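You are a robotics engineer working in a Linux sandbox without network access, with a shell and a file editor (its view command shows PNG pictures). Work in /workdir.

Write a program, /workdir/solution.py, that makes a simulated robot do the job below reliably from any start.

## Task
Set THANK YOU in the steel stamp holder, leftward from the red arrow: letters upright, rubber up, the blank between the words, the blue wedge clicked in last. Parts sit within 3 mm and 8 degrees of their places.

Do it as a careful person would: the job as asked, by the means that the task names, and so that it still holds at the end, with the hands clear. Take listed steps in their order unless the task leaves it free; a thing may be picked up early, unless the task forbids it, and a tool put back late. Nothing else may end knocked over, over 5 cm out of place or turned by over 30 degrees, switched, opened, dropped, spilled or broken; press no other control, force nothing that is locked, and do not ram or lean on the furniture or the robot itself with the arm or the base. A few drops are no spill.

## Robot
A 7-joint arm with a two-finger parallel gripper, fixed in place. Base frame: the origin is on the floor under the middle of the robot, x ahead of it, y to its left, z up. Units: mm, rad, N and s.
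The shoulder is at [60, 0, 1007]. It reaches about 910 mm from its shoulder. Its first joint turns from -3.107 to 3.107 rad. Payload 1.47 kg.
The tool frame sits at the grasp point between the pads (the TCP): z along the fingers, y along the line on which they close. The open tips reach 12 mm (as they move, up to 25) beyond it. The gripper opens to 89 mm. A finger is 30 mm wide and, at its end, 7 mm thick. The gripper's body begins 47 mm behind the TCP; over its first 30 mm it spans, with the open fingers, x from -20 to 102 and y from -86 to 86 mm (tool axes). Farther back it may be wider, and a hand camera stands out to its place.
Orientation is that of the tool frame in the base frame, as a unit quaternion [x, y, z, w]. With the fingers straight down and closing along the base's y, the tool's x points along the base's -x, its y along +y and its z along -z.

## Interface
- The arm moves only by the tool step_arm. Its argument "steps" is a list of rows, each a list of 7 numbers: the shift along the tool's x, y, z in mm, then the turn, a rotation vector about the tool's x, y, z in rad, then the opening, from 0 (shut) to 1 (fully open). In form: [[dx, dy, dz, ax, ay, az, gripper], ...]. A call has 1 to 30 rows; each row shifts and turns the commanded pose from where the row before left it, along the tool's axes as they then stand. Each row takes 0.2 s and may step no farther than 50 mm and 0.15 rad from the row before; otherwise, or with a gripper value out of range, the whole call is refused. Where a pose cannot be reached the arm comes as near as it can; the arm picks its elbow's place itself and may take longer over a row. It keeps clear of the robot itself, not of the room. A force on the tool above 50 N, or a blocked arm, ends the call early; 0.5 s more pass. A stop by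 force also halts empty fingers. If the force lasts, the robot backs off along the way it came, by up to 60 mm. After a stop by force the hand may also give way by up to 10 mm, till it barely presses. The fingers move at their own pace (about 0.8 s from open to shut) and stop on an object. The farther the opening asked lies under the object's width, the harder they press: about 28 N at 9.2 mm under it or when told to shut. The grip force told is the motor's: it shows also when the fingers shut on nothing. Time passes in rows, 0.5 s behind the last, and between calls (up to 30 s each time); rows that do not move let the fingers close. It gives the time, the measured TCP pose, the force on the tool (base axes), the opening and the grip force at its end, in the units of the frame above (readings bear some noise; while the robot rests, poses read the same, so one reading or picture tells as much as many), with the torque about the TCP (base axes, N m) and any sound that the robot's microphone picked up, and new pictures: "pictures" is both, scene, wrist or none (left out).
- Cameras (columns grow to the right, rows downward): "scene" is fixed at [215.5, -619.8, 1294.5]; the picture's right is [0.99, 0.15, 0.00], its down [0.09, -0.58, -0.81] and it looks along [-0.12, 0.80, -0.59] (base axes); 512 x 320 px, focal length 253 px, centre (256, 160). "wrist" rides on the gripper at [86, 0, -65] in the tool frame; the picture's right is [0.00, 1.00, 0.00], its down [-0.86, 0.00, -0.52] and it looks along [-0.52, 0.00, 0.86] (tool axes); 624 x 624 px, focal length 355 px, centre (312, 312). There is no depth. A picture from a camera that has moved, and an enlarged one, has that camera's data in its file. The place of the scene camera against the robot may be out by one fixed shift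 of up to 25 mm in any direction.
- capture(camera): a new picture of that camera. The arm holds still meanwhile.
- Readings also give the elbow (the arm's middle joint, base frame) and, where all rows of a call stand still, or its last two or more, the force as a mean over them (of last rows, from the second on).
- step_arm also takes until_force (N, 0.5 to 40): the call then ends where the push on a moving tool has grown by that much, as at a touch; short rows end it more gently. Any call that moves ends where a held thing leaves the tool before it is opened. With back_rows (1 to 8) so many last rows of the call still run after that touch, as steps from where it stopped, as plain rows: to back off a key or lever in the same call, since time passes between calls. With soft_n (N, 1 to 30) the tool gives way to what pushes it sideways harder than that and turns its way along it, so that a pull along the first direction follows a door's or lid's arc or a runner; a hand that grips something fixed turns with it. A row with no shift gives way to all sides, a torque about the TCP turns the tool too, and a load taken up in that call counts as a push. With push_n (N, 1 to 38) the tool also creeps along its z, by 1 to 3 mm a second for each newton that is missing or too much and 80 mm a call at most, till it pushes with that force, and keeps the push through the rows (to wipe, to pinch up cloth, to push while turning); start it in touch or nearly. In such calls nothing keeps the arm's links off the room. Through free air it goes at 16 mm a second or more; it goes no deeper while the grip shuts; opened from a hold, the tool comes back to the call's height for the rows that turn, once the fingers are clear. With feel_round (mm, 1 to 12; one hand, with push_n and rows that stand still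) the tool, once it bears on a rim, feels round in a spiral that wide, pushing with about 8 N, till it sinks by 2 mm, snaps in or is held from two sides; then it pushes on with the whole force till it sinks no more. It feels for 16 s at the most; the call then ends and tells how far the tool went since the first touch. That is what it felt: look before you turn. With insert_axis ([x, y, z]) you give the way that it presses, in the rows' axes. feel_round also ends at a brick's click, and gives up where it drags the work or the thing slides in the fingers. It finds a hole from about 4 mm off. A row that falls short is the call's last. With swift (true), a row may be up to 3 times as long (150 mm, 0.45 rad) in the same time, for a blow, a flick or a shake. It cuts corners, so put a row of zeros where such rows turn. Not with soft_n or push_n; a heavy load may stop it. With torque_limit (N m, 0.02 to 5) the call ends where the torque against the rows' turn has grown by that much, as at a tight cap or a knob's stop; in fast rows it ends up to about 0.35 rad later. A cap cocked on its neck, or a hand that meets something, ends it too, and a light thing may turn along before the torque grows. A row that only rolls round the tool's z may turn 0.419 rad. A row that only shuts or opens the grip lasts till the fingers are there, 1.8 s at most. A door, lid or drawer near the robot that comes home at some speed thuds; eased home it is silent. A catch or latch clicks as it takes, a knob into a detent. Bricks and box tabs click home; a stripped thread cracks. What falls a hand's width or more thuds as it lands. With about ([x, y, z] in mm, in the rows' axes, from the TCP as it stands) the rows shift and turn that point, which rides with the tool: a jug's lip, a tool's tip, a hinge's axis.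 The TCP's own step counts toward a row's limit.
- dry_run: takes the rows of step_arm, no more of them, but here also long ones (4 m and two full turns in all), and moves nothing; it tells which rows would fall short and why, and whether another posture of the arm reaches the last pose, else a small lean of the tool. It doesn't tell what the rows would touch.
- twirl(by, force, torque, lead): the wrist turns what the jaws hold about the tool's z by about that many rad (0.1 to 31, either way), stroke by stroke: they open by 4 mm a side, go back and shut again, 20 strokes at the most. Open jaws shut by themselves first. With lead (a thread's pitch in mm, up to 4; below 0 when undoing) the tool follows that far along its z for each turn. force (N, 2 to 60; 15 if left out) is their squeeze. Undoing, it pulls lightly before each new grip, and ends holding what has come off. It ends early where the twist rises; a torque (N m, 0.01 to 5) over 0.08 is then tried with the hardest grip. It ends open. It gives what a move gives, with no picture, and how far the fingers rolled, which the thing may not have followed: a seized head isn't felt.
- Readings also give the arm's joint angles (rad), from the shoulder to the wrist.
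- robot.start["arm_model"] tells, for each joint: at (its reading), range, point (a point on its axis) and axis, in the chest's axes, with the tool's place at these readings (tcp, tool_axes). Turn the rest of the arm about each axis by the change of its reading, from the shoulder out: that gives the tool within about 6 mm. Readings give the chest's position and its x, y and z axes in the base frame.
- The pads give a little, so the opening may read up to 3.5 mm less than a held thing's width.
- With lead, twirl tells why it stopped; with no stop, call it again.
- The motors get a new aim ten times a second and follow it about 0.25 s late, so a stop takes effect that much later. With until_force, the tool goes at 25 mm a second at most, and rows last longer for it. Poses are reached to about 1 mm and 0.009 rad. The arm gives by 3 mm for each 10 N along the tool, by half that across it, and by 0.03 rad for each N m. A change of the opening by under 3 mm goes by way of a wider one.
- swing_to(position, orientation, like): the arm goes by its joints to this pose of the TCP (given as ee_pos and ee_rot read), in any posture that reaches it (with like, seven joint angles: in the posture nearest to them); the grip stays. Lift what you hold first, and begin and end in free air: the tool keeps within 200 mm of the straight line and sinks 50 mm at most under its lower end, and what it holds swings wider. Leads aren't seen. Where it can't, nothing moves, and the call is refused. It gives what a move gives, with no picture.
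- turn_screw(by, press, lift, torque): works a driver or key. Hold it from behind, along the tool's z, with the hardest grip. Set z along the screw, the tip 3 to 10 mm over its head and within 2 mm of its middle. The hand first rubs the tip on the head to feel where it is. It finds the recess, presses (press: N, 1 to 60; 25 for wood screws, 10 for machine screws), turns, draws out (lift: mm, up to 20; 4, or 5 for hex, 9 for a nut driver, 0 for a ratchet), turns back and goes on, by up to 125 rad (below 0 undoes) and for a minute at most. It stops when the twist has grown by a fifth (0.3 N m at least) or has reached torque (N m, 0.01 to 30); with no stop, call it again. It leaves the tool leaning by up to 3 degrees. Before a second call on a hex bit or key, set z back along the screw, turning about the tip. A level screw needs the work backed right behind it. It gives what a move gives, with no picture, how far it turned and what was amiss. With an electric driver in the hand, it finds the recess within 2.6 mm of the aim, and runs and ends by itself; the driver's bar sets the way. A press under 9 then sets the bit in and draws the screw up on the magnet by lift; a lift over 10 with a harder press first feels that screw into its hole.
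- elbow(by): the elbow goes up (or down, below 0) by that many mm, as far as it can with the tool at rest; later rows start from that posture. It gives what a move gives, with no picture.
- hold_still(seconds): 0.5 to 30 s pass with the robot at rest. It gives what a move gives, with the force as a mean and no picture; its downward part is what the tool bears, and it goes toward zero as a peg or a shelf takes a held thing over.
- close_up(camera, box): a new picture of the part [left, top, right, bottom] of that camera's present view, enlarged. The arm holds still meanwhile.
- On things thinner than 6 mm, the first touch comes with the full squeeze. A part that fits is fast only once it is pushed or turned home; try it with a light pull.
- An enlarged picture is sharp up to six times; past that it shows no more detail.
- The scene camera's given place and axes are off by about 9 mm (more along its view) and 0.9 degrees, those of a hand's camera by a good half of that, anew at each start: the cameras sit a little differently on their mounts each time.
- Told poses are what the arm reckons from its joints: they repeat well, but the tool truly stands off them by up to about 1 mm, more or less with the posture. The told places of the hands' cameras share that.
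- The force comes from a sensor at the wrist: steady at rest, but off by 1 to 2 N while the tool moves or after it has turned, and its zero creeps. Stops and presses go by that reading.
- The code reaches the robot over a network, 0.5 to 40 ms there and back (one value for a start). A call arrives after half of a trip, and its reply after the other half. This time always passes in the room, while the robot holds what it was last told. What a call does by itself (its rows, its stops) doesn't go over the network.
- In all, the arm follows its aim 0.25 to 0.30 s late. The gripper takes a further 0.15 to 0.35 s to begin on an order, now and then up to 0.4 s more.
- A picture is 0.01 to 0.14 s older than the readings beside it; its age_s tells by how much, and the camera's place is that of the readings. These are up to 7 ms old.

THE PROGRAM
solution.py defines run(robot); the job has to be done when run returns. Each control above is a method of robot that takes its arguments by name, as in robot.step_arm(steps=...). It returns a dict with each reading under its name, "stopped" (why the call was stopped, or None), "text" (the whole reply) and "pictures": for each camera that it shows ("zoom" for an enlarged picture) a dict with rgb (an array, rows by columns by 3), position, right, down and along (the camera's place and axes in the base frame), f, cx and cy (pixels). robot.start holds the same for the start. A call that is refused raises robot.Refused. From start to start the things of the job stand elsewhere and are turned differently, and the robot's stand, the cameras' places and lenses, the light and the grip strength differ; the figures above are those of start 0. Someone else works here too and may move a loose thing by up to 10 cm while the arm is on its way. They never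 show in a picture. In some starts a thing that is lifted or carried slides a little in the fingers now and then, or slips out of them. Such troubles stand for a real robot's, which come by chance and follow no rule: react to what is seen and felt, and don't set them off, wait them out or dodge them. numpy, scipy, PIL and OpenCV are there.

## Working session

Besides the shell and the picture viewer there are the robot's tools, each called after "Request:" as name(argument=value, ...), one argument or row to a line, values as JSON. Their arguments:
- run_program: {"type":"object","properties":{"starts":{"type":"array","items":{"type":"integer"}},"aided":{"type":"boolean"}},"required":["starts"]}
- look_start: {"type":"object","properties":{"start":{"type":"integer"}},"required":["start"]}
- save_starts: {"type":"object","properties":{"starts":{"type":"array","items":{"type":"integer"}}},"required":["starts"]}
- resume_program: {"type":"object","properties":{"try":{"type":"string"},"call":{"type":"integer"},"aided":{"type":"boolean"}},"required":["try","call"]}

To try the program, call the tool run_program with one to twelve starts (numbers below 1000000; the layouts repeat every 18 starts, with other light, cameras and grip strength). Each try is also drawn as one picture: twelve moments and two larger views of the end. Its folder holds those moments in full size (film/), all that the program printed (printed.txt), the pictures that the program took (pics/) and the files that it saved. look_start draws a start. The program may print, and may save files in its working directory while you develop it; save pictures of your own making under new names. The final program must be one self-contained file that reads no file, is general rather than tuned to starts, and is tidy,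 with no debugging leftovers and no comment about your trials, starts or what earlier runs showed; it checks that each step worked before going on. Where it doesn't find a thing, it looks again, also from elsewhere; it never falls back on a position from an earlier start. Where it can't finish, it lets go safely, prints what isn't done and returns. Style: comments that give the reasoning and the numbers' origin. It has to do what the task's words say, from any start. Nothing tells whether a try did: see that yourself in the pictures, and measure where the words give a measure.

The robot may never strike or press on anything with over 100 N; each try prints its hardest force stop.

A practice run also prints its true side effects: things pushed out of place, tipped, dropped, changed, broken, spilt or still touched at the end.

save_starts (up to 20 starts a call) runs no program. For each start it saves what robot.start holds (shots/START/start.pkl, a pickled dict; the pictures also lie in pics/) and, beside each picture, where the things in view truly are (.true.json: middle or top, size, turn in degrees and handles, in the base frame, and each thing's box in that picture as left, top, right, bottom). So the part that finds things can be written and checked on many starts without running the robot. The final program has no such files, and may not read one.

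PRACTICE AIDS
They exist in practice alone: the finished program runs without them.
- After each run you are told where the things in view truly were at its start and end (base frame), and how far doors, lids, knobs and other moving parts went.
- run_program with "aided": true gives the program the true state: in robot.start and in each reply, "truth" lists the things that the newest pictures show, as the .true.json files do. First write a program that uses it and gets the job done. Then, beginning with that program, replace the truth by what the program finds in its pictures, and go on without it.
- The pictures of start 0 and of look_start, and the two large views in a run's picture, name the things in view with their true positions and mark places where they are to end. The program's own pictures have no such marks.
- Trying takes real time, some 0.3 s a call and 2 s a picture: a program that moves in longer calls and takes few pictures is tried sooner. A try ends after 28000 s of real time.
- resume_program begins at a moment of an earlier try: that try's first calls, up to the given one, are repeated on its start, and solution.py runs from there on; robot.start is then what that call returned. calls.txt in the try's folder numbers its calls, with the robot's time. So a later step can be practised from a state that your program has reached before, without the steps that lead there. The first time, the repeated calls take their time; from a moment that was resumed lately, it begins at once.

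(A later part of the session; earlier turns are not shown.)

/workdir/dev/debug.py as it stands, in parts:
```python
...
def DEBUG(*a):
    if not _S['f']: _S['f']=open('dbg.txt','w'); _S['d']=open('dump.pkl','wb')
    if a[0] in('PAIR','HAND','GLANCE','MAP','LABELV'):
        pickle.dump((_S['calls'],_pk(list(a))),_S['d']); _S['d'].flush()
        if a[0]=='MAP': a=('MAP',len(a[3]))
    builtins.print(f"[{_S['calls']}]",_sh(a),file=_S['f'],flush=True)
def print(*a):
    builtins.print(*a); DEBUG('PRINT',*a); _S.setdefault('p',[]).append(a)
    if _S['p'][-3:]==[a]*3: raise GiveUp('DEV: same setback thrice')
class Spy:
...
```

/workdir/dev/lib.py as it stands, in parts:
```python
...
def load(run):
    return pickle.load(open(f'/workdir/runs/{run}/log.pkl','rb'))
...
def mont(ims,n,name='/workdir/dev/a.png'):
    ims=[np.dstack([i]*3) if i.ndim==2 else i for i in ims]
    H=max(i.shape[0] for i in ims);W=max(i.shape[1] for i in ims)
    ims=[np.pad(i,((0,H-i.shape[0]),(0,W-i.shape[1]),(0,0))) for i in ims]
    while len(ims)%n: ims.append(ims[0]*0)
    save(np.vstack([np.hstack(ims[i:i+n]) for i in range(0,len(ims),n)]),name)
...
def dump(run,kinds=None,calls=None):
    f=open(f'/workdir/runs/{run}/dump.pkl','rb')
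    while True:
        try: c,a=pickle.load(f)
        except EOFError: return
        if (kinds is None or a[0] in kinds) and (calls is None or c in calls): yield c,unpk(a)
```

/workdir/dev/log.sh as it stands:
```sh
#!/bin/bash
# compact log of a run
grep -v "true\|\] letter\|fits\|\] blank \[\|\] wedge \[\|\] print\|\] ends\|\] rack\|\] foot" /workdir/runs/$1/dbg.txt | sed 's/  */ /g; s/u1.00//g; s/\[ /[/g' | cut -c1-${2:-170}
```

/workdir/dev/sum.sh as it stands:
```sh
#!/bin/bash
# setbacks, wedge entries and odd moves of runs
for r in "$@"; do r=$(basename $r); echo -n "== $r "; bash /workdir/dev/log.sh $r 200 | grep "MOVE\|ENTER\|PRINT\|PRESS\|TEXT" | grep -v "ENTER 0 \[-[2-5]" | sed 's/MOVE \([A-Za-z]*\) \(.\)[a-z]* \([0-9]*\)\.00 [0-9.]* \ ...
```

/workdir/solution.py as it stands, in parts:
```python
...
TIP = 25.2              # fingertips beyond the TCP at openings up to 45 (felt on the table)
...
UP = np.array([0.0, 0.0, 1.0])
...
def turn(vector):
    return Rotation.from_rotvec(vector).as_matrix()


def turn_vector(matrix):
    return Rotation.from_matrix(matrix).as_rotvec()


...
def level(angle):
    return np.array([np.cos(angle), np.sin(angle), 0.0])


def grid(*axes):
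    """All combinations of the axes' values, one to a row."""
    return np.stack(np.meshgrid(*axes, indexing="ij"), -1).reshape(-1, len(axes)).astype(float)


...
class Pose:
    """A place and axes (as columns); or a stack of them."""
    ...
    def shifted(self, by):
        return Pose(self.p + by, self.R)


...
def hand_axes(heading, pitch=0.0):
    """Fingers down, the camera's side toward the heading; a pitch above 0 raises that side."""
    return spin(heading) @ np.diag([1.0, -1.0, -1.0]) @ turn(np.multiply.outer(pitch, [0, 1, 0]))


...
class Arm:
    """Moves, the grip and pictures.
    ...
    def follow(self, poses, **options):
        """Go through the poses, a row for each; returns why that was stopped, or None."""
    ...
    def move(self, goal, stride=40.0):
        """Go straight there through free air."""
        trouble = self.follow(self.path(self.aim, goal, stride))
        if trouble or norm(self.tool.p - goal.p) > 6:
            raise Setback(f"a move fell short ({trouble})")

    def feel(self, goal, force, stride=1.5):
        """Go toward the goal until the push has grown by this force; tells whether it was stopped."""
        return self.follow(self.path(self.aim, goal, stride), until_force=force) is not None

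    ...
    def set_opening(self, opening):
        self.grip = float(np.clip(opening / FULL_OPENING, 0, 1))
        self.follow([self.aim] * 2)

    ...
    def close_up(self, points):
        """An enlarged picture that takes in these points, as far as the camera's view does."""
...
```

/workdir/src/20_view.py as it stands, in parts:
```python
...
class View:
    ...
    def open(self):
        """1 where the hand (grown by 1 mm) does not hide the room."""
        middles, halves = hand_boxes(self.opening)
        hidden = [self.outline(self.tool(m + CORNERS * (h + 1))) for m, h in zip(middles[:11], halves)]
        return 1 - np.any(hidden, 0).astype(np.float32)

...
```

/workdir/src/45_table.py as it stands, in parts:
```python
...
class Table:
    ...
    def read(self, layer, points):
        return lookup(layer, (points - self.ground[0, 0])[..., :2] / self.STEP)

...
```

Request:
run_program(
  starts=[21,26,27,28,29,30],
  aided=true,
)

```text
start 21: the program ran to its end; ended at 699 s after 426 calls; force stops 0; side effects: none; picture: runs/023_start21/film.png
truly, at the start (base frame, mm): letter t block middle [651.0, -6.0, 777.0], turned 112.0 degrees; letter h block middle [526.0, 77.0, 769.0], turned 143.0 degrees; letter a block middle [550.0, 53.0, 777.0], turned 107.0 degrees; letter n block middle [480.0, 129.0, 777.0], turned -112.0 degrees; letter k block middle [763.0, 43.0, 777.0], turned 112.0 degrees; blank stamp block middle [805.0, 81.0, 776.0], turned 10.0 degrees; letter y block middle [468.0, 279.0, 777.0], turned -87.0 degrees; letter o block middle [829.0, 38.0, 777.0], turned -74.0 degrees; letter u block middle [401.0, 319.0, 777.0], turned -98.0 degrees; blue wedge middle [690.0, 88.0, 786.0], turned -45.0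 degrees; letter f block middle [510.0, 180.0, 785.0], turned -45.0 degrees; steel stamp holder middle [452.0, 382.0, 769.0], turned -45.0 degrees; letter e block middle [622.0, 156.0, 785.0], turned -45.0 degrees; letter stamp rack middle [622.0, 156.0, 767.0], turned -45.0 degrees; letter l block middle [632.0, 234.0, 785.0], turned -45.0 degrees
truly, at the end (base frame, mm): letter t block middle [512.0, 328.0, 783.0], turned -45.0 degrees; letter h block middle [499.0, 341.0, 783.0], turned 135.0 degrees; letter a block middle [486.0, 353.0, 783.0], turned -45.0 degrees; letter n block middle [474.0, 366.0, 783.0], turned 135.0 degrees; letter k block middle [461.0, 379.0, 783.0], turned -45.0 degrees; blank stamp block middle [449.0, 392.0, 782.0], turned 135.0 degrees; letter y block middle [436.0, 405.0, 783.0], turned -45.0 degrees; letter o block middle [423.0, 418.0, 783.0], turned 135.0 degrees; letter u block middle [411.0, 431.0, 783.0], turned -45.0 degrees; blue wedge middle [398.0, 443.0, 784.0], turned 134.0 degrees; steel stamp holder middle [452.0, 381.0, 769.0], turned -45.0 degrees; letter f block middle [510.0, 180.0, 785.0], turned -45.0 degrees; letter stamp rack middle [622.0, 156.0, 767.0], turned -45.0 degrees; bread tile middle [657.0, 528.0, 762.0], turned -46.0 degrees; grey craft mat middle [707.0, 495.0, 761.0], turned -45.0 degrees; bread tile middle [600.0, 645.0, 762.0], turned -51.0 degrees
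truly, parts that move: inner tile bottom flap turns from 180 (shut) to 0 (open) degrees: 12.1 at the start, 12.1 to 12.1 on the way, 12.1 at the end; inner tile left flap turns from 180 (shut) to 0 (open) degrees: 16.1 at the start, 16.1 to 16.1 on the way, 16.1 at the end; outer tile bottom flap turns from 180 (shut) to 0 (open) degrees: 10.1 at the start, 10.1 to 10.1 on the way, 10.1 at the end
THANK YOU is set and the wedge has clicked in.

start 26: the program ran to its end; ended at 1131 s after 769 calls; force stops 0; side effects: none; picture: runs/023_start26/film.png
truly, at the start (base frame, mm): letter t block middle [528.0, 222.0, 769.0], turned 140.0 degrees; letter h block middle [447.0, 236.0, 777.0], turned 99.0 degrees; letter a block middle [601.0, 3.0, 777.0], turned 98.0 degrees; letter n block middle [750.0, -19.0, 777.0], turned 140.0 degrees; letter k block middle [499.0, 182.0, 777.0], turned 119.0 degrees; blank stamp block middle [753.0, -89.0, 776.0], turned -59.0 degrees; letter y block middle [733.0, 128.0, 786.0], turned 45.0 degrees; letter o block middle [633.0, 232.0, 785.0], turned -45.0 degrees; letter u block middle [541.0, 32.0, 777.0], turned 99.0 degrees; blue wedge middle [842.0, 45.0, 778.0], turned 103.0 degrees; steel stamp holder middle [488.0, 347.0, 769.0], turned -45.0 degrees; letter f block middle [546.0, 144.0, 785.0], turned -45.0 degrees; letter l block middle [667.0, 198.0, 785.0], turned -45.0 degrees; letter e block middle [658.0, 120.0, 785.0], turned -45.0 degrees; letter stamp rack middle [658.0, 120.0, 767.0], turned -45.0 degrees
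truly, at the end (base frame, mm): letter t block middle [467.0, 410.0, 783.0], turned -45.0 degrees; letter h block middle [454.0, 422.0, 783.0], turned 135.0 degrees; letter a block middle [441.0, 435.0, 783.0], turned -45.0 degrees; letter n block middle [428.0, 447.0, 783.0], turned -45.0 degrees; letter k block middle [415.0, 460.0, 783.0], turned -45.0 degrees; blank stamp block middle [403.0, 473.0, 782.0], turned -45.0 degrees; letter y block middle [610.0, 272.0, 794.0], turned 27.0 degrees; letter o block middle [232.0, 470.0, 777.0], turned -120.0 degrees; letter u block middle [541.0, 32.0, 777.0], turned 99.0 degrees; letter f block middle [311.0, 371.0, 777.0], turned 180.0 degrees; steel stamp holder middle [456.0, 413.0, 769.0], turned -44.0 degrees; letter stamp rack middle [535.0, 289.0, 780.0], turned -63.0 degrees; letter e block middle [151.0, 549.0, 777.0], turned -60.0 degrees; finished card bread slice middle [268.0, 757.0, 761.0], turned -39.0 degrees; bread tile middle [636.0, 609.0, 762.0], turned -51.0 degrees; bread tile middle [693.0, 493.0, 762.0], turned -46.0 degrees
truly, parts that move: inner tile bottom flap turns from 180 (shut) to 0 (open) degrees: 12.1 at the start, 12.1 to 12.1 on the way, 12.1 at the end; inner tile left flap turns from 180 (shut) to 0 (open) degrees: 16.1 at the start, 16.1 to 16.1 on the way, 16.1 at the end; inner tile right flap turns from 180 (shut) to 0 (open) degrees: 28.1 at the start, 28.1 to 28.1 on the way, 28.1 at the end; outer tile bottom flap turns from 180 (shut) to 0 (open) degrees: 10.1 at the start, 10.1 to 10.1 on the way, 10.1 at the end; outer tile right flap turns from 180 (shut) to 0 (open) degrees: 14.1 at the start, 14.1 to 14.1 on the way, 14.1 at the end; inner tile top flap turns from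 180 (shut) to 0 (open) degrees: 34 at the start, 34 to 34 on the way, 34 at the end; outer tile left flap turns from 180 (shut) to 0 (open) degrees: 9.1 at the start, 9.1 to 9.1 on the way, 9.1 at the end
Looking again: a move fell short (stopped in row 4: the held thing left the tool; the commanded pose is now the measured one).
Looking again: a move fell short (stopped in row 1: the held thing left the tool; the commanded pose is now the measured one).
Looking again: a move fell short (stopped in row 11: the held thing left the tool; the commanded pose is now the measured one).
Looking again: T is not found.
Looking again: T is not found.
Looking again: the hand met something on its way down to T.
Looking again: the hand met something on its way down to T.
Looking again: T is not found.
Looking again: the hand met something on its way down to T.
Looking again: the hand met something on its way down to T.
Looking again: T is not found.
Not finished: too many steps failed.  Not set: T, H, A, N, K, blank, Y, O, U, wedge.

start 27: the program ran to its end; ended at 622 s after 374 calls; force stops 0; side effects: none; picture: runs/023_start27/film.png
truly, at the start (base frame, mm): letter t block middle [440.0, 233.0, 777.0], turned -57.0 degrees; letter h block middle [525.0, 146.0, 777.0], turned 67.0 degrees; letter a block middle [564.0, 110.0, 777.0], turned 93.0 degrees; letter n block middle [656.0, 23.0, 777.0], turned -45.0 degrees; letter k block middle [772.0, 177.0, 777.0], turned 70.0 degrees; blank stamp block middle [588.0, 260.0, 784.0], turned -45.0 degrees; letter y block middle [428.0, 380.0, 777.0], turned 49.0 degrees; letter o block middle [437.0, 321.0, 777.0], turned -39.0 degrees; letter u block middle [378.0, 299.0, 777.0], turned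 87.0 degrees; blue wedge middle [761.0, 109.0, 778.0], turned -134.0 degrees; letter f block middle [511.0, 250.0, 785.0], turned -45.0 degrees; letter e block middle [622.0, 226.0, 785.0], turned -45.0 degrees; steel stamp holder middle [453.0, 453.0, 769.0], turned -45.0 degrees; letter l block middle [632.0, 304.0, 785.0], turned -45.0 degrees; letter stamp rack middle [622.0, 226.0, 767.0], turned -45.0 degrees
truly, at the end (base frame, mm): letter t block middle [512.0, 399.0, 783.0], turned -45.0 degrees; letter h block middle [500.0, 412.0, 783.0], turned 135.0 degrees; letter a block middle [487.0, 425.0, 783.0], turned -45.0 degrees; letter n block middle [475.0, 438.0, 783.0], turned -45.0 degrees; letter k block middle [462.0, 450.0, 783.0], turned -46.0 degrees; blank stamp block middle [449.0, 463.0, 782.0], turned 134.0 degrees; letter y block middle [437.0, 476.0, 783.0], turned -46.0 degrees; letter o block middle [424.0, 489.0, 783.0], turned 134.0 degrees; letter u block middle [411.0, 502.0, 783.0], turned -46.0 degrees; blue wedge middle [399.0, 515.0, 784.0], turned 134.0 degrees; steel stamp holder middle [453.0, 453.0, 769.0], turned -45.0 degrees; letter f block middle [511.0, 250.0, 785.0], turned -45.0 degrees; letter l block middle [632.0, 304.0, 785.0], turned -45.0 degrees; letter e block middle [622.0, 226.0, 785.0], turned -45.0 degrees; inner tile bottom flap middle [632.0, 573.0, 763.0], turned to 12.1 degrees (shut 180.0, open 0.0); letter stamp rack middle [622.0, 226.0, 767.0], turned -45.0 degrees
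truly, parts that move: inner tile bottom flap turns from 180 (shut) to 0 (open) degrees: 12.1 at the start, 12.1 to 12.1 on the way, 12.1 at the end; inner tile left flap turns from 180 (shut) to 0 (open) degrees: 16.1 at the start, 16.1 to 16.1 on the way, 16.1 at the end; outer tile bottom flap turns from 180 (shut) to 0 (open) degrees: 10.1 at the start, 10.1 to 10.1 on the way, 10.1 at the end; inner tile right flap turns from 180 (shut) to 0 (open) degrees: 28.1 at the start, 28.1 to 28.1 on the way, 28.1 at the end
THANK YOU is set and the wedge has clicked in.

start 28: the program ran to its end; ended at 603 s after 366 calls; force stops 0; side effects: none; picture: runs/023_start28/film.png
truly, at the start (base frame, mm): letter t block middle [371.0, 333.0, 777.0], turned 22.0 degrees; letter h block middle [541.0, 63.0, 777.0], turned -149.0 degrees; letter a block middle [413.0, 238.0, 777.0], turned 36.0 degrees; letter n block middle [616.0, 18.0, 777.0], turned 43.0 degrees; letter k block middle [512.0, 100.0, 777.0], turned -149.0 degrees; blank stamp block middle [745.0, 47.0, 776.0], turned -124.0 degrees; letter y block middle [450.0, 152.0, 777.0], turned 13.0 degrees; letter o block middle [563.0, 303.0, 785.0], turned -45.0 degrees; letter u block middle [621.0, 157.0, 785.0], turned -45.0 degrees; blue wedge middle [714.0, 102.0, 778.0], turned -20.0 degrees; letter f block middle [475.0, 215.0, 785.0], turned -45.0 degrees; letter e block middle [587.0, 191.0, 785.0], turned -45.0 degrees; letter stamp rack middle [587.0, 191.0, 767.0], turned -45.0 degrees
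truly, at the end (base frame, mm): letter t block middle [477.0, 364.0, 783.0], turned -45.0 degrees; letter h block middle [465.0, 377.0, 783.0], turned -45.0 degrees; letter a block middle [452.0, 389.0, 783.0], turned -45.0 degrees; letter n block middle [439.0, 402.0, 783.0], turned -45.0 degrees; letter k block middle [427.0, 415.0, 783.0], turned -45.0 degrees; blank stamp block middle [414.0, 428.0, 782.0], turned 135.0 degrees; letter y block middle [401.0, 440.0, 783.0], turned -45.0 degrees; letter o block middle [388.0, 453.0, 783.0], turned -45.0 degrees; letter u block middle [375.0, 466.0, 783.0], turned -45.0 degrees; blue wedge middle [363.0, 479.0, 784.0], turned 135.0 degrees; steel stamp holder middle [417.0, 417.0, 769.0], turned -45.0 degrees; letter f block middle [475.0, 215.0, 785.0], turned -45.0 degrees; letter l block middle [596.0, 269.0, 785.0], turned -45.0 degrees; letter e block middle [587.0, 191.0, 785.0], turned -45.0 degrees; inner tile bottom flap middle [596.0, 538.0, 763.0], turned to 12.1 degrees (shut 180.0, open 0.0); letter stamp rack middle [587.0, 191.0, 767.0], turned -45.0 degrees
truly, parts that move: inner tile bottom flap turns from 180 (shut) to 0 (open) degrees: 12.1 at the start, 12.1 to 12.1 on the way, 12.1 at the end; inner tile left flap turns from 180 (shut) to 0 (open) degrees: 16.1 at the start, 16.1 to 16.1 on the way, 16.1 at the end; inner tile right flap turns from 180 (shut) to 0 (open) degrees: 28.1 at the start, 28.1 to 28.1 on the way, 28.1 at the end
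THANK YOU is set and the wedge has clicked in.

start 29: the program ran to its end; ended at 581 s after 373 calls; force stops 0; side effects: none; picture: runs/023_start29/film.png
truly, at the start (base frame, mm): letter t block middle [649.0, -57.0, 777.0], turned 19.0 degrees; letter h block middle [710.0, 150.0, 785.0], turned -45.0 degrees; letter a block middle [498.0, 183.0, 777.0], turned -62.0 degrees; letter n block middle [776.0, -24.0, 777.0], turned -37.0 degrees; letter k block middle [476.0, 132.0, 777.0], turned -51.0 degrees; blank stamp block middle [628.0, 290.0, 776.0], turned -131.0 degrees; letter y block middle [599.0, 8.0, 777.0], turned -31.0 degrees; letter o block middle [417.0, 243.0, 777.0], turned 57.0 degrees; letter u block middle [551.0, 54.0, 777.0], turned -9.0 degrees; blue wedge middle [470.0, 224.0, 778.0], turned -21.0 degrees; letter f block middle [555.0, 130.0, 785.0], turned -45.0 degrees; letter e block middle [666.0, 106.0, 785.0], turned -45.0 degrees
truly, at the end (base frame, mm): letter t block middle [548.0, 293.0, 783.0], turned -45.0 degrees; letter h block middle [535.0, 306.0, 783.0], turned -45.0 degrees; letter a block middle [523.0, 318.0, 783.0], turned -45.0 degrees; letter n block middle [510.0, 331.0, 783.0], turned -45.0 degrees; letter k block middle [497.0, 344.0, 783.0], turned -45.0 degrees; blank stamp block middle [485.0, 357.0, 782.0], turned -45.0 degrees; letter y block middle [472.0, 369.0, 783.0], turned -45.0 degrees; letter o block middle [459.0, 383.0, 783.0], turned 135.0 degrees; letter u block middle [446.0, 396.0, 783.0], turned -45.0 degrees; blue wedge middle [434.0, 408.0, 784.0], turned -45.0 degrees; steel stamp holder middle [488.0, 346.0, 769.0], turned -45.0 degrees; letter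 f block middle [555.0, 130.0, 785.0], turned -45.0 degrees; letter l block middle [676.0, 184.0, 785.0], turned -45.0 degrees; letter e block middle [666.0, 106.0, 785.0], turned -45.0 degrees; letter stamp rack middle [666.0, 106.0, 767.0], turned -45.0 degrees; grey craft mat middle [742.0, 460.0, 761.0], turned -45.0 degrees
truly, parts that move: inner tile bottom flap turns from 180 (shut) to 0 (open) degrees: 12.1 at the start, 12.1 to 12.1 on the way, 12.1 at the end; inner tile left flap turns from 180 (shut) to 0 (open) degrees: 16.1 at the start, 16.1 to 16.1 on the way, 16.1 at the end; outer tile bottom flap turns from 180 (shut) to 0 (open) degrees: 10.1 at the start, 10.1 to 10.1 on the way, 10.1 at the end
THANK YOU is set and the wedge has clicked in.

start 30: the program ran to its end; ended at 574 s after 380 calls; force stops 0; side effects: none; picture: runs/023_start30/film.png
truly, at the start (base frame, mm): letter t block middle [542.0, 7.0, 785.0], turned -45.0 degrees; letter h block middle [397.0, 77.0, 777.0], turned -149.0 degrees; letter a block middle [484.0, 231.0, 777.0], turned -36.0 degrees; letter n block middle [706.0, -20.0, 777.0], turned 18.0 degrees; letter k block middle [629.0, 95.0, 785.0], turned -45.0 degrees; blank stamp block middle [334.0, 189.0, 776.0], turned -67.0 degrees; letter y block middle [564.0, -100.0, 777.0], turned -141.0 degrees; letter o block middle [282.0, 178.0, 777.0], turned -123.0 degrees; letter u block middle [465.0, 1.0, 777.0], turned -178.0 degrees; blue wedge middle [621.0, -63.0, 778.0], turned 6.0 degrees; letter f block middle [440.0, 109.0, 785.0], turned -45.0 degrees; letter e block middle [552.0, 85.0, 785.0], turned -45.0 degrees; letter stamp rack middle [552.0, 85.0, 767.0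], turned -45.0 degrees; letter l block middle [561.0, 163.0, 785.0], turned -45.0 degrees; steel stamp holder middle [382.0, 311.0, 769.0], turned -45.0 degrees
truly, at the end (base frame, mm): letter t block middle [442.0, 258.0, 783.0], turned -45.0 degrees; letter h block middle [429.0, 270.0, 783.0], turned 135.0 degrees; letter a block middle [416.0, 283.0, 783.0], turned -45.0 degrees; letter n block middle [404.0, 296.0, 783.0], turned -45.0 degrees; letter k block middle [391.0, 309.0, 783.0], turned -45.0 degrees; blank stamp block middle [378.0, 322.0, 782.0], turned -45.0 degrees; letter y block middle [366.0, 334.0, 783.0], turned -45.0 degrees; letter o block middle [353.0, 347.0, 783.0], turned -45.0 degrees; letter u block middle [340.0, 360.0, 783.0], turned -45.0 degrees; blue wedge middle [327.0, 373.0, 784.0], turned 135.0 degrees; steel stamp holder middle [382.0, 311.0, 769.0], turned -45.0 degrees; letter f block middle [440.0, 109.0, 785.0], turned -45.0 degrees; letter l block middle [561.0, 163.0, 785.0], turned -45.0 degrees; letter e block middle [552.0, 85.0, 785.0], turned -45.0 degrees; inner tile bottom flap middle [561.0, 432.0, 763.0], turned to 12.1 degrees (shut 180.0, open 0.0); letter stamp rack middle [552.0, 85.0, 767.0], turned -45.0 degrees
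truly, parts that move: inner tile bottom flap turns from 180 (shut) to 0 (open) degrees: 12.1 at the start, 12.1 to 12.1 on the way, 12.1 at the end; inner tile left flap turns from 180 (shut) to 0 (open) degrees: 16.1 at the start, 16.1 to 16.1 on the way, 16.1 at the end; outer tile bottom flap turns from 180 (shut) to 0 (open) degrees: 10.1 at the start, 10.1 to 10.1 on the way, 10.1 at the end; outer tile right flap turns from 180 (shut) to 0 (open) degrees: 14.1 at the start, 14.1 to 14.1 on the way, 14.1 at the end
THANK YOU is set and the wedge has clicked in.
```

```bash
cd /workdir && bash dev/sum.sh runs/023*; grep -n "MOVE Y" runs/023_start26/dbg.txt | cut -c1-100; grep "true letter y\|true letter stamp rack" runs/023_start26/dbg.txt | sed 's/\.00//g; s/ *true letter//' | head -30 | tr '\n' ';'
```

```text
== 023_start21 |T E -0.5 [-3.9 0.1 -0.1] -1 |block F34p-0 |block F22p62 |H |A |N |K |blank T22p14 |Y |O F18p14 |O |U |wedge E 0 [1.1 0.4 12.3] 1 E -0.5 [0.0 -0.3 12.2] 1 E 0.5 [0.7 0.1 12.0] 1 E -1 [0.2 -1.1 0.1] 1 snap PRESS 10 [0.1 -0.1 -10.4] 0.0 -0.2 0.5 THANK YOU is set and the wedge has clicked i 
== 023_start26 |block F22p50 |T |H |A |N !!: a move fell short (stopped in !!: a move fell short (stopped in |N |K |blank |Y !!: a move fell short (stopped in |block F22p27 |block F34p0 |block F18p61 |block F18p56 |block F22p62 !!: T is not found. !!: T is not found. |T F22p0 !!: the hand met something on its |T F22p0 !!: the hand met something on its !!: T is not found. |T F22p0 !!: the hand met something on its |T F22p0 !!: the hand met something on its !!: T is not found. Not finished: too many steps failed. Not set 
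== 023_start27 |T |H |A |N E -0.5 [-3.9 1.1 11.7] 1 E 0.5 [-3.3 -0.5 -0.2] 1 |K T22p-14 |blank |Y |O |U E -0.5 [-4.0 -1.0 -0.3] 1 |wedge E 0 [0.9 0.3 12.1 ] 1 snap E -0.5 [1.2 -1.0 0.1 ] 1 PRESS 10 [-0.2 0.4 -10.0] 0.0 -0.4 0.6 THANK YOU is set and the wedge has clicked i 
== 023_start28 |T |H |A |N |K |blank |Y |O |U |wedge E 0 [0.3 0.3 11.2] 1 snap E -0.5 [0.4 -0.4 -0.3] 1 PRESS 10 [0.1 -0.0 -12.1] 0.1 -0.9 1.2 THANK YOU is set and the wedge has clicked i 
== 023_start29 |T |H |A |N |K |blank |Y |O |U |wedge E 0 [0.8 -0.2 11.6] 1 snap E -0.5 [0.8 -0.4 0.0] 1 PRESS 10 [0.4 -0.2 -11.1] -0.2 -0.4 0.5 THANK YOU is set and the wedge has clicked i 
== 023_start30 |T |H |A T22p-14 |N |K |blank |Y |O E -0.5 [-4.0 -0.7 -0.1] 1 |U E -0.5 [-3.9 -0.6 -0.0] 1 |wedge E 0 [0.8 -0.2 11.6] 1 E -0.5 [0.8 0.6 11.7] 1 E 0.5 [0.4 0.2 11.6] 1 snap E -1 [0.2 -1.2 -0.1] 1 PRESS 10 [-0.1 0.2 -11.0] -0.2 -0.3 0.8 THANK YOU is set and the wedge has clicked i 
282:[302] MOVE Y True 22.00 34.00 0.00 [ 9.   0.  25.2] [472.89 368.86 782.13]
[1] y block 733 128 786 45 0;[3] stamp rack 658 120 767 -45 0;[307] y block 734 128 786 45 0;[308] y block 734 128 801 45 5;[308] stamp rack 659 122 777 -46 5;[309] y block 735 129 848 45 24;[309] stamp rack 669 130 805 -46 24;[311] y block 606 265 794 24 6;[311] stamp rack 532 287 781 -66 6;[362] y block 607 266 794 24 6;[363] stamp rack 532 287 781 -66 5;[364] y block 606 266 794 24 6;[364] stamp rack 532 287 781 -66 6;[577] y block 606 268 803 24 0;[577] stamp rack 532 288 785 -66 0;[578] y block 607 267 794 25 6;[578] stamp rack 533 288 781 -65 6;[629] y block 607 270 803 25 0;[629] stamp rack 533 288 785 -65 0;[630] y block 609 269 794 26 6;[630] stamp rack 534 288 781 -64 6;[700] y block 608 272 803 26 0;[700] stamp rack 534 289 785 -64 0;[701] y block 609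 271 794 27 6;[701] stamp rack 534 288 780 -63 6;[732] y block 609 273 804 27 0;[732] stamp rack 534 289 785 -63 0;[733] y block 610 272 794 27 6;[733] stamp rack 535 289 780 -63 6;
```

View /workdir/runs/023_start26/film.png

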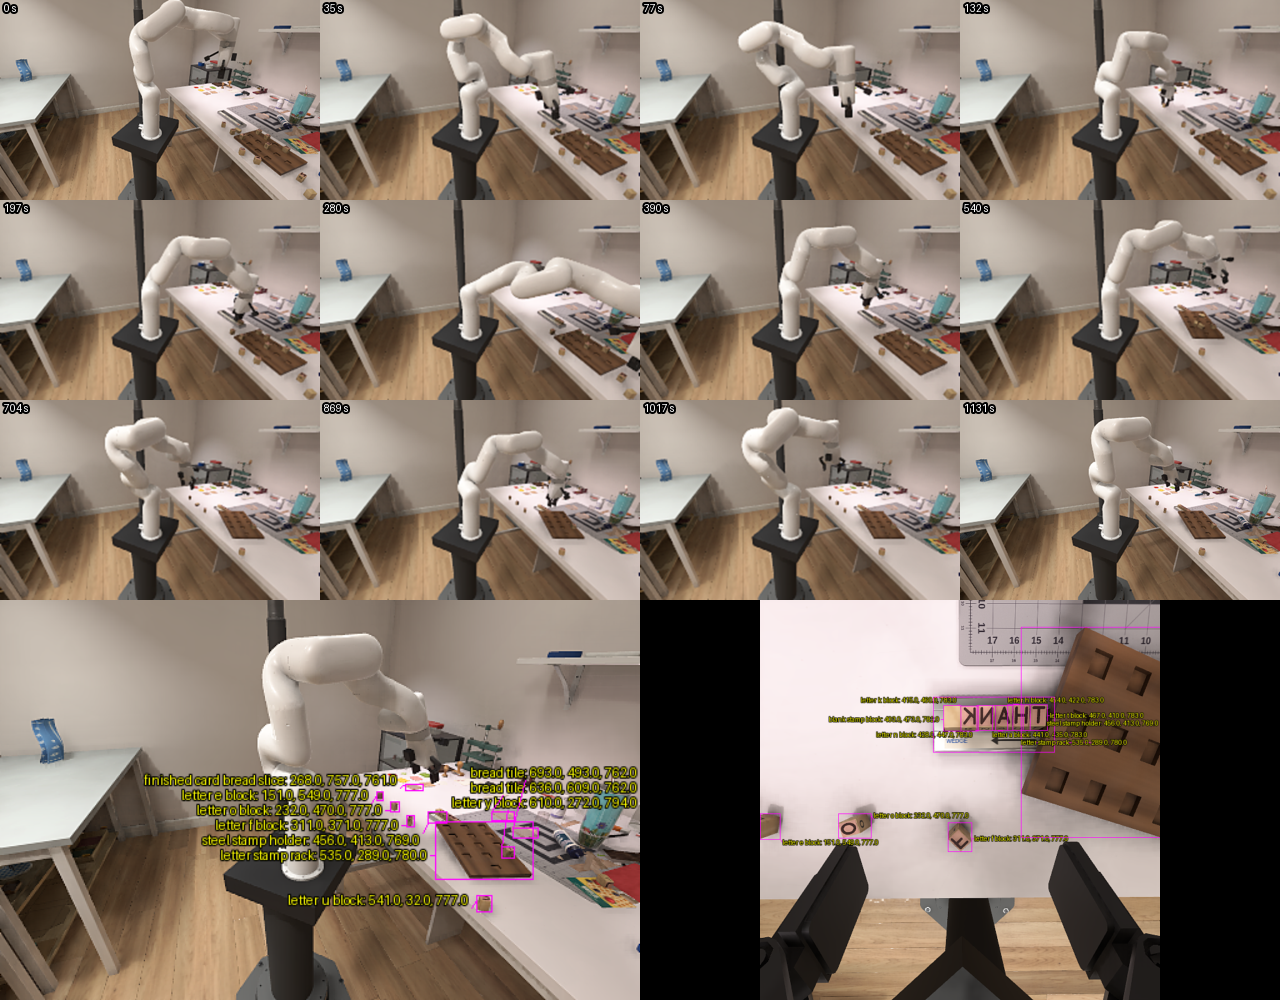

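```bash
cd /workdir && python3 - <<'EOF'
import glob,json
for s in sorted(map(int,[d.split('/')[-1] for d in glob.glob('/workdir/shots/*')])):
    T={}
    for f in glob.glob(f'/workdir/shots/{s}/pics/*.true.json'):
        d=json.load(open(f))
        d=d if isinstance(d,list) else d.get('things',d)
        for t in d:
            if ('block' in t['name'] or 'wedge' in t['name']): T[t['name']]=t
    print(s,len(T),[(n.split()[1],t['centre'][2],t['yaw']) for n,t in T.items() if t['centre'][2]>781 and n.split()[1] not in 'efl'])
EOF
cat > dev/t16.py <<'EOF'
exec(open('/workdir/dev/lib.py').read())
ims=[]
for c,a in dump('023_start26',['PAIR','GLANCE'],{302,305}):
    for v in (a[1] if a[0]=='PAIR' else [a[1]]):
        ims.append(cv2.resize(np.clip((v.rgb/255)**0.7*290,0,255).astype(np.uint8),(500,500)))
mont(ims,3)
EOF
python3 dev/t16.py; grep "^\[30[2-9]\]" runs/023_start26/dbg.txt | cut -c1-150 | grep -v true
```

```text
0 11 [('k', 785.0, -45.0), ('o', 785.0, -45.0)]
1 13 [('stamp', 784.0, -45.0)]
2 13 [('stamp', 784.0, -45.0), ('wedge', 786.0, -45.0)]
3 13 [('wedge', 786.0, -45.0)]
4 13 [('h', 785.0, -45.0), ('u', 785.0, -45.0), ('wedge', 786.0, -45.0)]
5 13 [('h', 785.0, -46.0), ('y', 785.0, -46.0), ('wedge', 786.0, -46.0)]
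6 13 []
7 11 [('n', 785.0, -45.0)]
8 11 [('y', 786.0, 45.0), ('o', 785.0, -45.0)]
9 10 [('stamp', 784.0, -45.0)]
10 13 [('o', 785.0, -45.0), ('u', 785.0, -45.0)]
11 13 [('h', 785.0, -45.0)]
12 13 [('t', 785.0, -45.0), ('k', 785.0, -45.0)]
13 12 [('wedge', 786.0, -45.0)]
14 11 [('k', 785.0, -45.0), ('u', 785.0, -45.0)]
15 13 [('o', 785.0, -45.0)]
16 13 [('h', 785.0, -45.0), ('k', 786.0, -135.0)]
17 13 [('n', 785.0, -45.0), ('stamp', 784.0, -45.0), ('o', 785.0, -45.0), ('wedge', 786.0, -45.0)]
[302] letter [735.22 126.55 759.13] Y 0.96 A 0.76 T 0.63
[302] PAIR   [734.22 127.55 759.13] Y[734.4 127.1 784.1]y44u1.00 
[302] MOVE Y True 22.00 34.00 0.00 [ 9.   0.  25.2] [472.89 368.86 782.13]
[305] GLANCE  Y[733.  127.1 784.1]y44u1.00 [-1.04 -0.99  0.  ] [ 0.    0.   -0.61] 0.96 34.00
```

View /workdir/dev/a.png

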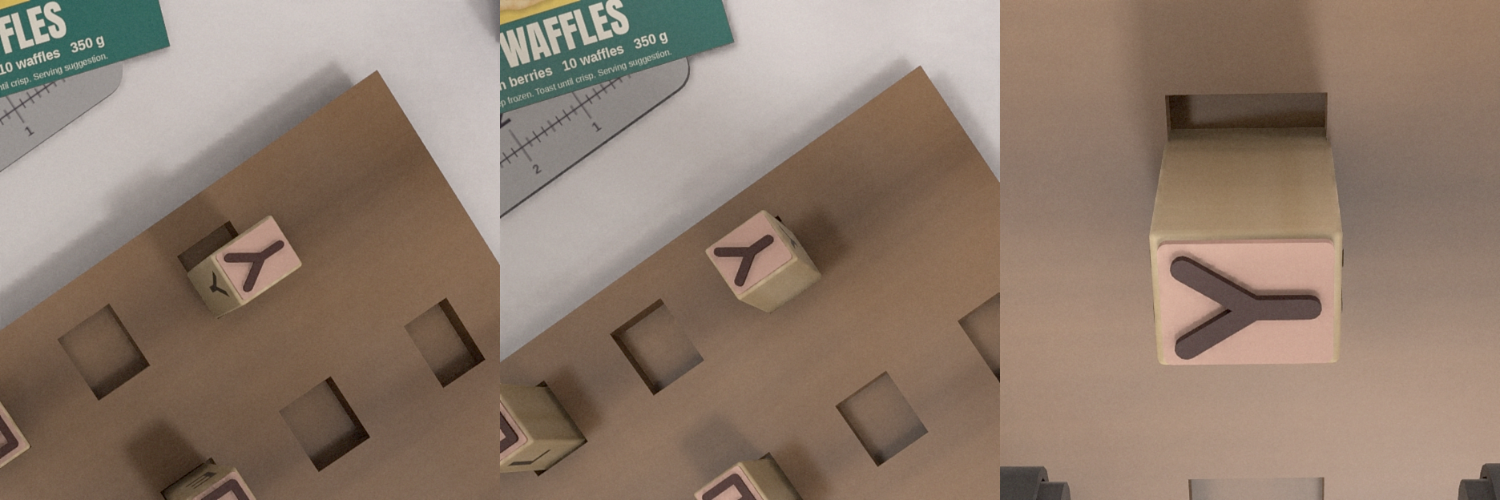

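```bash
cd /workdir && cat > dev/pry.py <<'EOF'

def show(tag,arm):
    r=arm.reply
    w=[(*map(int,t['centre']),int(t['yaw']),t['tilt']) for t in r.get('truth',[]) if 'letter y' in t['name'] or 'rack' in t['name']]
    DEBUG('X',tag,((arm.tool.p-T0.p)@T0.R).round(1),(np.array(r['wrist_force'])@T0.R).round(1),(np.array(r['ft_torque'])@T0.R).round(2),r['grip_width'],str(w),r['stopped'] and r['stopped'][:45])
def run(robot):
    global T0
    arm=Arm(Spy(robot)); arm.grip=34/89
    R=arm.tool.R; T0=Pose(np.array([733.3,127.1,784.1])-R@[9,0,25.2],R)
    show('start',arm)
    arm.feel(T0.shifted(-5*UP),5,stride=4)
    arm.feel(T0.shifted(-16*UP),4,stride=.5); show('touch',arm)
    arm.move(arm.aim.shifted(.7*UP)); show('off',arm)
    arm.set_opening(0); show('shut',arm)
    base=arm.aim.shifted(-2*UP); c=np.array([-15,0,TIP])
    for a in np.arange(0,.41,.04):
        Q=turn([0,a,0]); arm.follow([base@Pose(c-Q@c,Q)]*2); show(f'{a:.2f}',arm)
    arm.move(arm.aim.shifted(10*UP),stride=2); show('up',arm)
    arm.move(Pose(base.p+30*UP,base.R),stride=2); show('up',arm)
EOF
cat src/*.py dev/debug.py dev/pry.py > solution.py
```

```text
(no output)
```

Request:
resume_program(
  try="023_start26",
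  call=305,
  aided=true,
)

```text
start 26: the program crashed; ended at 497 s after 17 calls; force stops 0; side effects: type rack is still touched; type y is still touched; picture: runs/024_start26/film.png
truly, at the start (base frame, mm): letter t block middle [528.0, 222.0, 769.0], turned 140.0 degrees; letter h block middle [447.0, 236.0, 777.0], turned 99.0 degrees; letter a block middle [601.0, 3.0, 777.0], turned 98.0 degrees; letter n block middle [750.0, -19.0, 777.0], turned 140.0 degrees; letter k block middle [499.0, 182.0, 777.0], turned 119.0 degrees; blank stamp block middle [753.0, -89.0, 776.0], turned -59.0 degrees; letter y block middle [733.0, 128.0, 786.0], turned 45.0 degrees; letter o block middle [633.0, 232.0, 785.0], turned -45.0 degrees; letter u block middle [541.0, 32.0, 777.0], turned 99.0 degrees; blue wedge middle [842.0, 45.0, 778.0], turned 103.0 degrees; steel stamp holder middle [488.0, 347.0, 769.0], turned -45.0 degrees; letter f block middle [546.0, 144.0, 785.0], turned -45.0 degrees; letter l block middle [667.0, 198.0, 785.0], turned -45.0 degrees; letter e block middle [658.0, 120.0, 785.0], turned -45.0 degrees; letter stamp rack middle [658.0, 120.0, 767.0], turned -45.0 degrees
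truly, at the end (base frame, mm): letter t block middle [548.0, 293.0, 783.0], turned -45.0 degrees; letter h block middle [535.0, 306.0, 783.0], turned 135.0 degrees; letter a block middle [522.0, 319.0, 783.0], turned -45.0 degrees; letter y block middle [733.0, 127.0, 786.0], turned 45.0 degrees; letter o block middle [634.0, 232.0, 785.0], turned -45.0 degrees; letter u block middle [541.0, 32.0, 777.0], turned 99.0 degrees; letter e block middle [657.0, 120.0, 785.0], turned -45.0 degrees; letter stamp rack middle [657.0, 120.0, 767.0], turned -45.0 degrees; letter l block middle [667.0, 198.0, 785.0], turned -45.0 degrees; printed box card middle [823.0, 229.0, 762.0], turned -63.0 degrees; letter f block middle [545.0, 145.0, 785.0], turned -45.0 degrees; kraft paper offcut middle [884.0, 234.0, 760.0], its own corners [[867.0, 242.0, 760.0], [887.0, 215.0, 760.0], [903.0, 226.0, 760.0], [880.0, 252.0, 760.0]], 100% lying open; red painted card middle [926.0, 314.0, 770.0], turned 41.0 degrees; wide paper strip middle [860.0, 368.0, 762.0], its own corners [[781.0, 331.0, 762.0], [800.0, 305.0, 762.0], [939.0, 409.0, 762.0], [918.0, 429.0, 762.0]], 100% lying open; steel stamp holder middle [488.0, 346.0, 769.0], turned -45.0 degrees; grey craft mat middle [742.0, 460.0, 761.0], turned -45.0 degrees
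truly, parts that move: inner tile bottom flap turns from 180 (shut) to 0 (open) degrees: 12.1 at the start, 12.1 to 12.1 on the way, 12.1 at the end; inner tile right flap turns from 180 (shut) to 0 (open) degrees: 28.1 at the start, 28.1 to 28.1 on the way, 28.1 at the end; outer tile bottom flap turns from 180 (shut) to 0 (open) degrees: 10.1 at the start, 10.1 to 10.1 on the way, 10.1 at the end; outer tile left flap turns from 180 (shut) to 0 (open) degrees: 9.1 at the start, 9.1 to 9.1 on the way, 9.1 at the end
Traceback (most recent call last):
  File "solution.py", line 1702, in run
    arm.move(arm.aim.shifted(10*UP),stride=2); show('up',arm)
    ~~~~~~~~^^^^^^^^^^^^^^^^^^^^^^^^^^^^^^^^^
  File "solution.py", line 1138, in move
    raise Setback(f"a move fell short ({trouble})")
<run_path>.Setback: a move fell short (None)
```

```bash
cd /workdir && grep "\] X" runs/$(ls runs | tail -1)/dbg.txt | sed 's/  */ /g'
```

```text
[0] X start [ 0.9 1.3 -54.7] [ 0. 0. -0.3] [0. 0. 0.] 34.00 [(733, 128, 786, 45, 0), (658, 120, 767, -45, 0)] None
[2] X touch [-0.5 -0.3 10.6] [ 0.1 -0.4 -0.7] [-0.05 -0.03 0.01] 34.00 [(733, 128, 786, 45, 0), (658, 120, 767, -45, 0)] stopped in row 17: the force on the tool chan
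[3] X off [-0.5 -0.3 10.6] [ 0.1 -0.4 -0.4] [-0.04 -0.03 0. ] 34.00 [(733, 128, 786, 45, 0), (658, 120, 767, -45, 0)] None
[4] X shut [-0.5 -0.3 10.1] [ 0.4 -0.1 -0.6] [-0.03 -0.01 0.01] 22.10 [(733, 128, 786, 45, 0), (658, 120, 767, -45, 0)] None
[5] X 0.00 [-0.5 -0.3 10.1] [-1.1 -1.3 -3.4] [-0.01 -0.05 0. ] 22.10 [(733, 128, 786, 45, 0), (658, 120, 767, -45, 0)] None
[6] X 0.04 [-1.1 -0.3 10. ] [-0.3 -0.1 -4.8] [ 0.08 -0.43 -0.02] 22.10 [(733, 128, 786, 45, 0), (658, 120, 767, -45, 0)] None
[7] X 0.08 [-2.2 -0.3 9.3] [-1.3 -1.5 -5.9] [-0.02 -0.41 -0.25] 22.10 [(733, 128, 786, 45, 0), (658, 120, 767, -45, 0)] None
[8] X 0.12 [-3.2 -0.3 8.6] [-0.6 -0.3 -6.1] [ 0.05 -0.44 -0.22] 22.10 [(734, 128, 786, 45, 0), (658, 120, 767, -45, 0)] None
[9] X 0.16 [-4.4 -0.2 8.3] [-0.7 -0.6 -6.9] [ 0.05 -0.44 -0.24] 22.10 [(734, 128, 786, 45, 0), (658, 120, 767, -45, 0)] None
[10] X 0.20 [-5.6 -0.1 7.7] [-1.1 -0.8 -7.9] [ 0.06 -0.39 -0.25] 22.10 [(734, 128, 786, 45, 0), (658, 120, 767, -45, 0)] None
[11] X 0.24 [-6.6 -0.2 7.4] [-0.4 -1. -9.4] [ 0.01 -0.47 -0.27] 22.10 [(734, 128, 786, 45, 0), (658, 120, 767, -45, 0)] None
[12] X 0.28 [-7.6 -0.1 7.1] [-0.7 -1.1 -9.5] [ 0.08 -0.44 -0.25] 22.10 [(734, 128, 786, 45, 0), (658, 120, 767, -45, 0)] None
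[13] X 0.32 [-8.7 -0.3 6.8] [ -1.1 -1.3 -10.7] [ 0.06 -0.48 -0.26] 22.10 [(734, 128, 786, 45, 0), (658, 120, 767, -45, 0)] None
[14] X 0.36 [-9.9 -0.1 6.5] [ -1.7 -1.8 -12.4] [ 0.13 -0.48 -0.23] 22.10 [(734, 128, 786, 45, 0), (658, 120, 767, -45, 0)] None
[15] X 0.40 [-10.7 -0.2 6.3] [ -1.3 -1.4 -14.5] [ 0.15 -0.5 -0.27] 22.10 [(734, 128, 786, 45, 0), (658, 120, 767, -45, 0)] None
```

```bash
cd /workdir && cat > dev/pry.py <<'EOF'

def show(tag,arm):
    r=arm.reply
    w=[(*map(int,t['centre']),int(t['yaw']),t['tilt']) for t in r.get('truth',[]) if 'letter y' in t['name'] or 'rack' in t['name']]
    DEBUG('X',tag,((arm.tool.p-T0.p)@T0.R).round(1),turn_vector(T0.R.T@arm.tool.R)[0].round(2),(np.array(r['wrist_force'])@T0.R).round(0),(np.array(r['ft_torque'])@T0.R).round(2),r['grip_width'],str(w),r['stopped'] and r['stopped'][:45])
def run(robot):
    global T0
    arm=Arm(Spy(robot)); arm.grip=30/89
    R=hand_axes(np.radians(-45.5)); T0=Pose(np.array([733.3,127.1,784.1])-R@[0,0,25.2],R)
    arm.move(T0.shifted(55*UP))
    show('start',arm)
    arm.feel(T0.shifted(-5*UP),5,stride=4)
    arm.feel(T0.shifted(-16*UP),4,stride=.5); show('touch',arm)
    arm.move(arm.aim.shifted(.7*UP))
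    arm.set_opening(0); show('shut',arm)
    s=np.sign(R[:,1]@level(np.radians(224)))
    base=arm.aim.shifted(-3*UP); c=np.array([0,s*16,TIP])
    for a in np.arange(0,.61,.05):
        Q=turn([s*a,0,0]); arm.follow([base@Pose(c-Q@c,Q)]*2); show(f'{a:.2f}',arm)
        if round(a,2) in(.2,.4,.6): arm.close_up(T0(grid([-30,30],[-30,30],[0,40])))
    for k in range(3): arm.feel(arm.aim.shifted(5*UP),4); show('up',arm)
EOF
cat src/*.py dev/debug.py dev/pry.py > solution.py
```

```text
(no output)
```

Request:
resume_program(
  try="023_start26",
  call=305,
  aided=true,
)

```text
start 26: the program ran to its end; ended at 506 s after 25 calls; force stops 0; side effects: type y is still touched; picture: runs/025_start26/film.png
truly, at the start (base frame, mm): letter t block middle [528.0, 222.0, 769.0], turned 140.0 degrees; letter h block middle [447.0, 236.0, 777.0], turned 99.0 degrees; letter a block middle [601.0, 3.0, 777.0], turned 98.0 degrees; letter n block middle [750.0, -19.0, 777.0], turned 140.0 degrees; letter k block middle [499.0, 182.0, 777.0], turned 119.0 degrees; blank stamp block middle [753.0, -89.0, 776.0], turned -59.0 degrees; letter y block middle [733.0, 128.0, 786.0], turned 45.0 degrees; letter o block middle [633.0, 232.0, 785.0], turned -45.0 degrees; letter u block middle [541.0, 32.0, 777.0], turned 99.0 degrees; blue wedge middle [842.0, 45.0, 778.0], turned 103.0 degrees; steel stamp holder middle [488.0, 347.0, 769.0], turned -45.0 degrees; letter f block middle [546.0, 144.0, 785.0], turned -45.0 degrees; letter l block middle [667.0, 198.0, 785.0], turned -45.0 degrees; letter e block middle [658.0, 120.0, 785.0], turned -45.0 degrees; letter stamp rack middle [658.0, 120.0, 767.0], turned -45.0 degrees
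truly, at the end (base frame, mm): letter t block middle [548.0, 293.0, 783.0], turned -45.0 degrees; letter h block middle [535.0, 306.0, 783.0], turned 135.0 degrees; letter a block middle [522.0, 319.0, 783.0], turned -45.0 degrees; letter y block middle [730.0, 123.0, 794.0], turned 44.0 degrees; letter o block middle [631.0, 229.0, 793.0], turned -45.0 degrees; letter u block middle [541.0, 32.0, 777.0], turned 99.0 degrees; letter e block middle [656.0, 117.0, 790.0], turned -46.0 degrees; letter stamp rack middle [656.0, 118.0, 772.0], turned -46.0 degrees; letter l block middle [666.0, 195.0, 793.0], turned -45.0 degrees; printed box card middle [823.0, 229.0, 762.0], turned -63.0 degrees; letter f block middle [544.0, 142.0, 786.0], turned -46.0 degrees; pale paper offcut middle [879.0, 226.0, 760.0], its own corners [[866.0, 239.0, 760.0], [882.0, 212.0, 760.0], [892.0, 216.0, 760.0], [877.0, 239.0, 760.0]], 100% lying open; kraft paper offcut middle [884.0, 234.0, 760.0], its own corners [[867.0, 242.0, 760.0], [887.0, 215.0, 760.0], [903.0, 226.0, 760.0], [880.0, 252.0, 760.0]], 100% lying open; white paper sliver middle [873.0, 250.0, 762.0], its own corners [[865.0, 247.0, 762.0], [866.0, 243.0, 762.0], [881.0, 253.0, 762.0], [879.0, 257.0, 762.0]], 100% lying open; kraft paper offcut middle [862.0, 261.0, 762.0], its own corners [[850.0, 261.0, 762.0], [857.0, 256.0, 762.0], [878.0, 257.0, 762.0], [865.0, 270.0, 762.0]], 100% lying open; paper triangle middle [768.0, 367.0, 762.0], its own corners [[760.0, 365.0, 762.0], [775.0, 356.0, 762.0], [775.0, 356.0, 762.0], [770.0, 381.0, 762.0]], 100% lying open
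```

```bash
cd /workdir && grep "\] X" runs/$(ls runs | tail -1)/dbg.txt | sed 's/  */ /g; s/\. / /g'
```

```text
[1] X start [ -0 -0.6 -54.7] 0.00 [ 0 -0 -0.] [-0.02 -0.01 0 ] 30.00 [(733, 128, 786, 45, 0), (658, 120, 767, -45, 0)] None
[3] X touch [-0.1 0.1 10.3] 0.00 [ 0 0 -1.] [-0 -0.04 0.01] 30.00 [(733, 128, 786, 45, 0), (658, 120, 767, -45, 0)] stopped in row 18: the force on the tool chan
[5] X shut [-0.1 -0.2 9.1] 0.00 [ 0 -0 0.] [ 0.01 0.02 -0.02] 18.10 [(733, 128, 786, 45, 0), (657, 120, 767, -45, 0)] None
[6] X 0.00 [-0.1 -0.2 9.1] 0.00 [-1 2 -4.] [-0.08 -0.06 -0.03] 18.10 [(733, 128, 786, 45, 0), (657, 120, 767, -45, 0)] None
[7] X 0.05 [0.1 0.4 9.4] 0.03 [ 0 -1 -6.] [-0.56 -0.1 -0.21] 18.50 [(733, 128, 786, 45, 0), (657, 120, 767, -45, 0)] None
[8] X 0.10 [0.3 1.4 9.1] 0.09 [-1 -2 -8.] [-0.9 -0.1 -0.22] 19.50 [(733, 127, 786, 45, 1), (657, 120, 767, -45, 0)] None
[9] X 0.15 [0.3 3.1 8.2] 0.14 [ -1 -2 -10.] [-0.93 -0.03 -0.02] 20.40 [(732, 126, 786, 45, 1), (657, 119, 767, -45, 0)] None
[10] X 0.20 [0.6 4.4 7.7] 0.20 [ -0 -2 -11.] [-0.78 -0.09 -0.05] 21.60 [(732, 126, 786, 45, 1), (657, 119, 767, -45, 0)] None
[12] X 0.25 [0.5 5.6 6.9] 0.25 [ 1 -5 -12.] [-0.81 -0.11 0 ] 22.50 [(732, 126, 786, 45, 2), (656, 119, 767, -45, 0)] None
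[13] X 0.30 [0.4 6.6 6.5] 0.31 [ 1 -4 -15.] [-0.72 -0.22 -0.08] 23.10 [(732, 126, 786, 45, 2), (656, 119, 767, -45, 0)] None
[14] X 0.35 [1.1 9.9 6.1] 0.36 [ 1 -3 -17.] [-0.83 -0.14 0.04] 23.90 [(730, 124, 786, 44, 3), (655, 118, 767, -46, 0)] None
[15] X 0.40 [ 1.2 11.1 5.8] 0.41 [ -0 -1 -20.] [-0.72 -0.18 -0.07] 24.80 [(730, 123, 786, 44, 3), (655, 118, 767, -46, 0)] None
[17] X 0.45 [ 1 12.2 5.1] 0.46 [ 2 -2 -21.] [-0.72 -0.36 -0.09] 25.20 [(730, 123, 786, 44, 3), (655, 118, 767, -46, 0)] None
[18] X 0.50 [ 1 13.8 4.9] 0.51 [ 1 -2 -23.] [-0.67 -0.26 -0.08] 25.60 [(730, 123, 786, 44, 4), (655, 118, 767, -46, 0)] None
[19] X 0.55 [ 0.9 15.1 4.4] 0.56 [ 2 -2 -26.] [-0.64 -0.25 -0.07] 26.00 [(730, 123, 786, 44, 4), (655, 118, 767, -46, 0)] None
[20] X 0.60 [ 1.1 16.3 4.6] 0.61 [ 0 -0 -31.] [-0.62 -0.21 -0.09] 26.50 [(730, 123, 786, 44, 4), (655, 118, 767, -46, 0)] None
[22] X up [ 0.2 16.8 3.7] 0.60 [-1 1 -2.] [-0.4 -0.07 0.08] 26.00 [(729, 123, 786, 44, 5), (654, 117, 767, -46, 0)] stopped in row 4: the force on the tool chang
[23] X up [ 0.5 17.3 0.2] 0.60 [-1 1 0.] [-0.43 -0.03 0.07] 25.20 [(729, 123, 789, 44, 6), (655, 117, 769, -46, 1)] None
[24] X up [ 1.1 16.7 -5.4] 0.60 [-1 1 -0.] [-0.42 0.01 0.08] 24.40 [(730, 123, 794, 44, 9), (656, 118, 772, -46, 3)] None
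```

```bash
cd /workdir && python3 - <<'EOF'
s=open('dev/pry.py').read()
s=s[:s.index('    for a in np.arange')]+'''    a=0
    for k in range(60):
        if arm.opening<19.7: a+=.03
        Q=turn([s*a,0,0]); arm.follow([base@Pose(c-Q@c,Q)]*(2 if arm.opening<19.2 else 20))
        if k%3==0: show(f'{a:.2f} t{arm.reply["time"]:.0f}',arm)
        push=arm.reply['wrist_force'][2]
        base=base.shifted(UP*np.clip(.1*(push-12),-.7,.7))
        if a>.9: break
    for k in range(2): arm.feel(arm.aim.shifted(5*UP),14); show('up',arm)
'''
open('dev/pry.py','w').write(s)
EOF
cat src/*.py dev/debug.py dev/pry.py > solution.py
```

```text
(no output)
```

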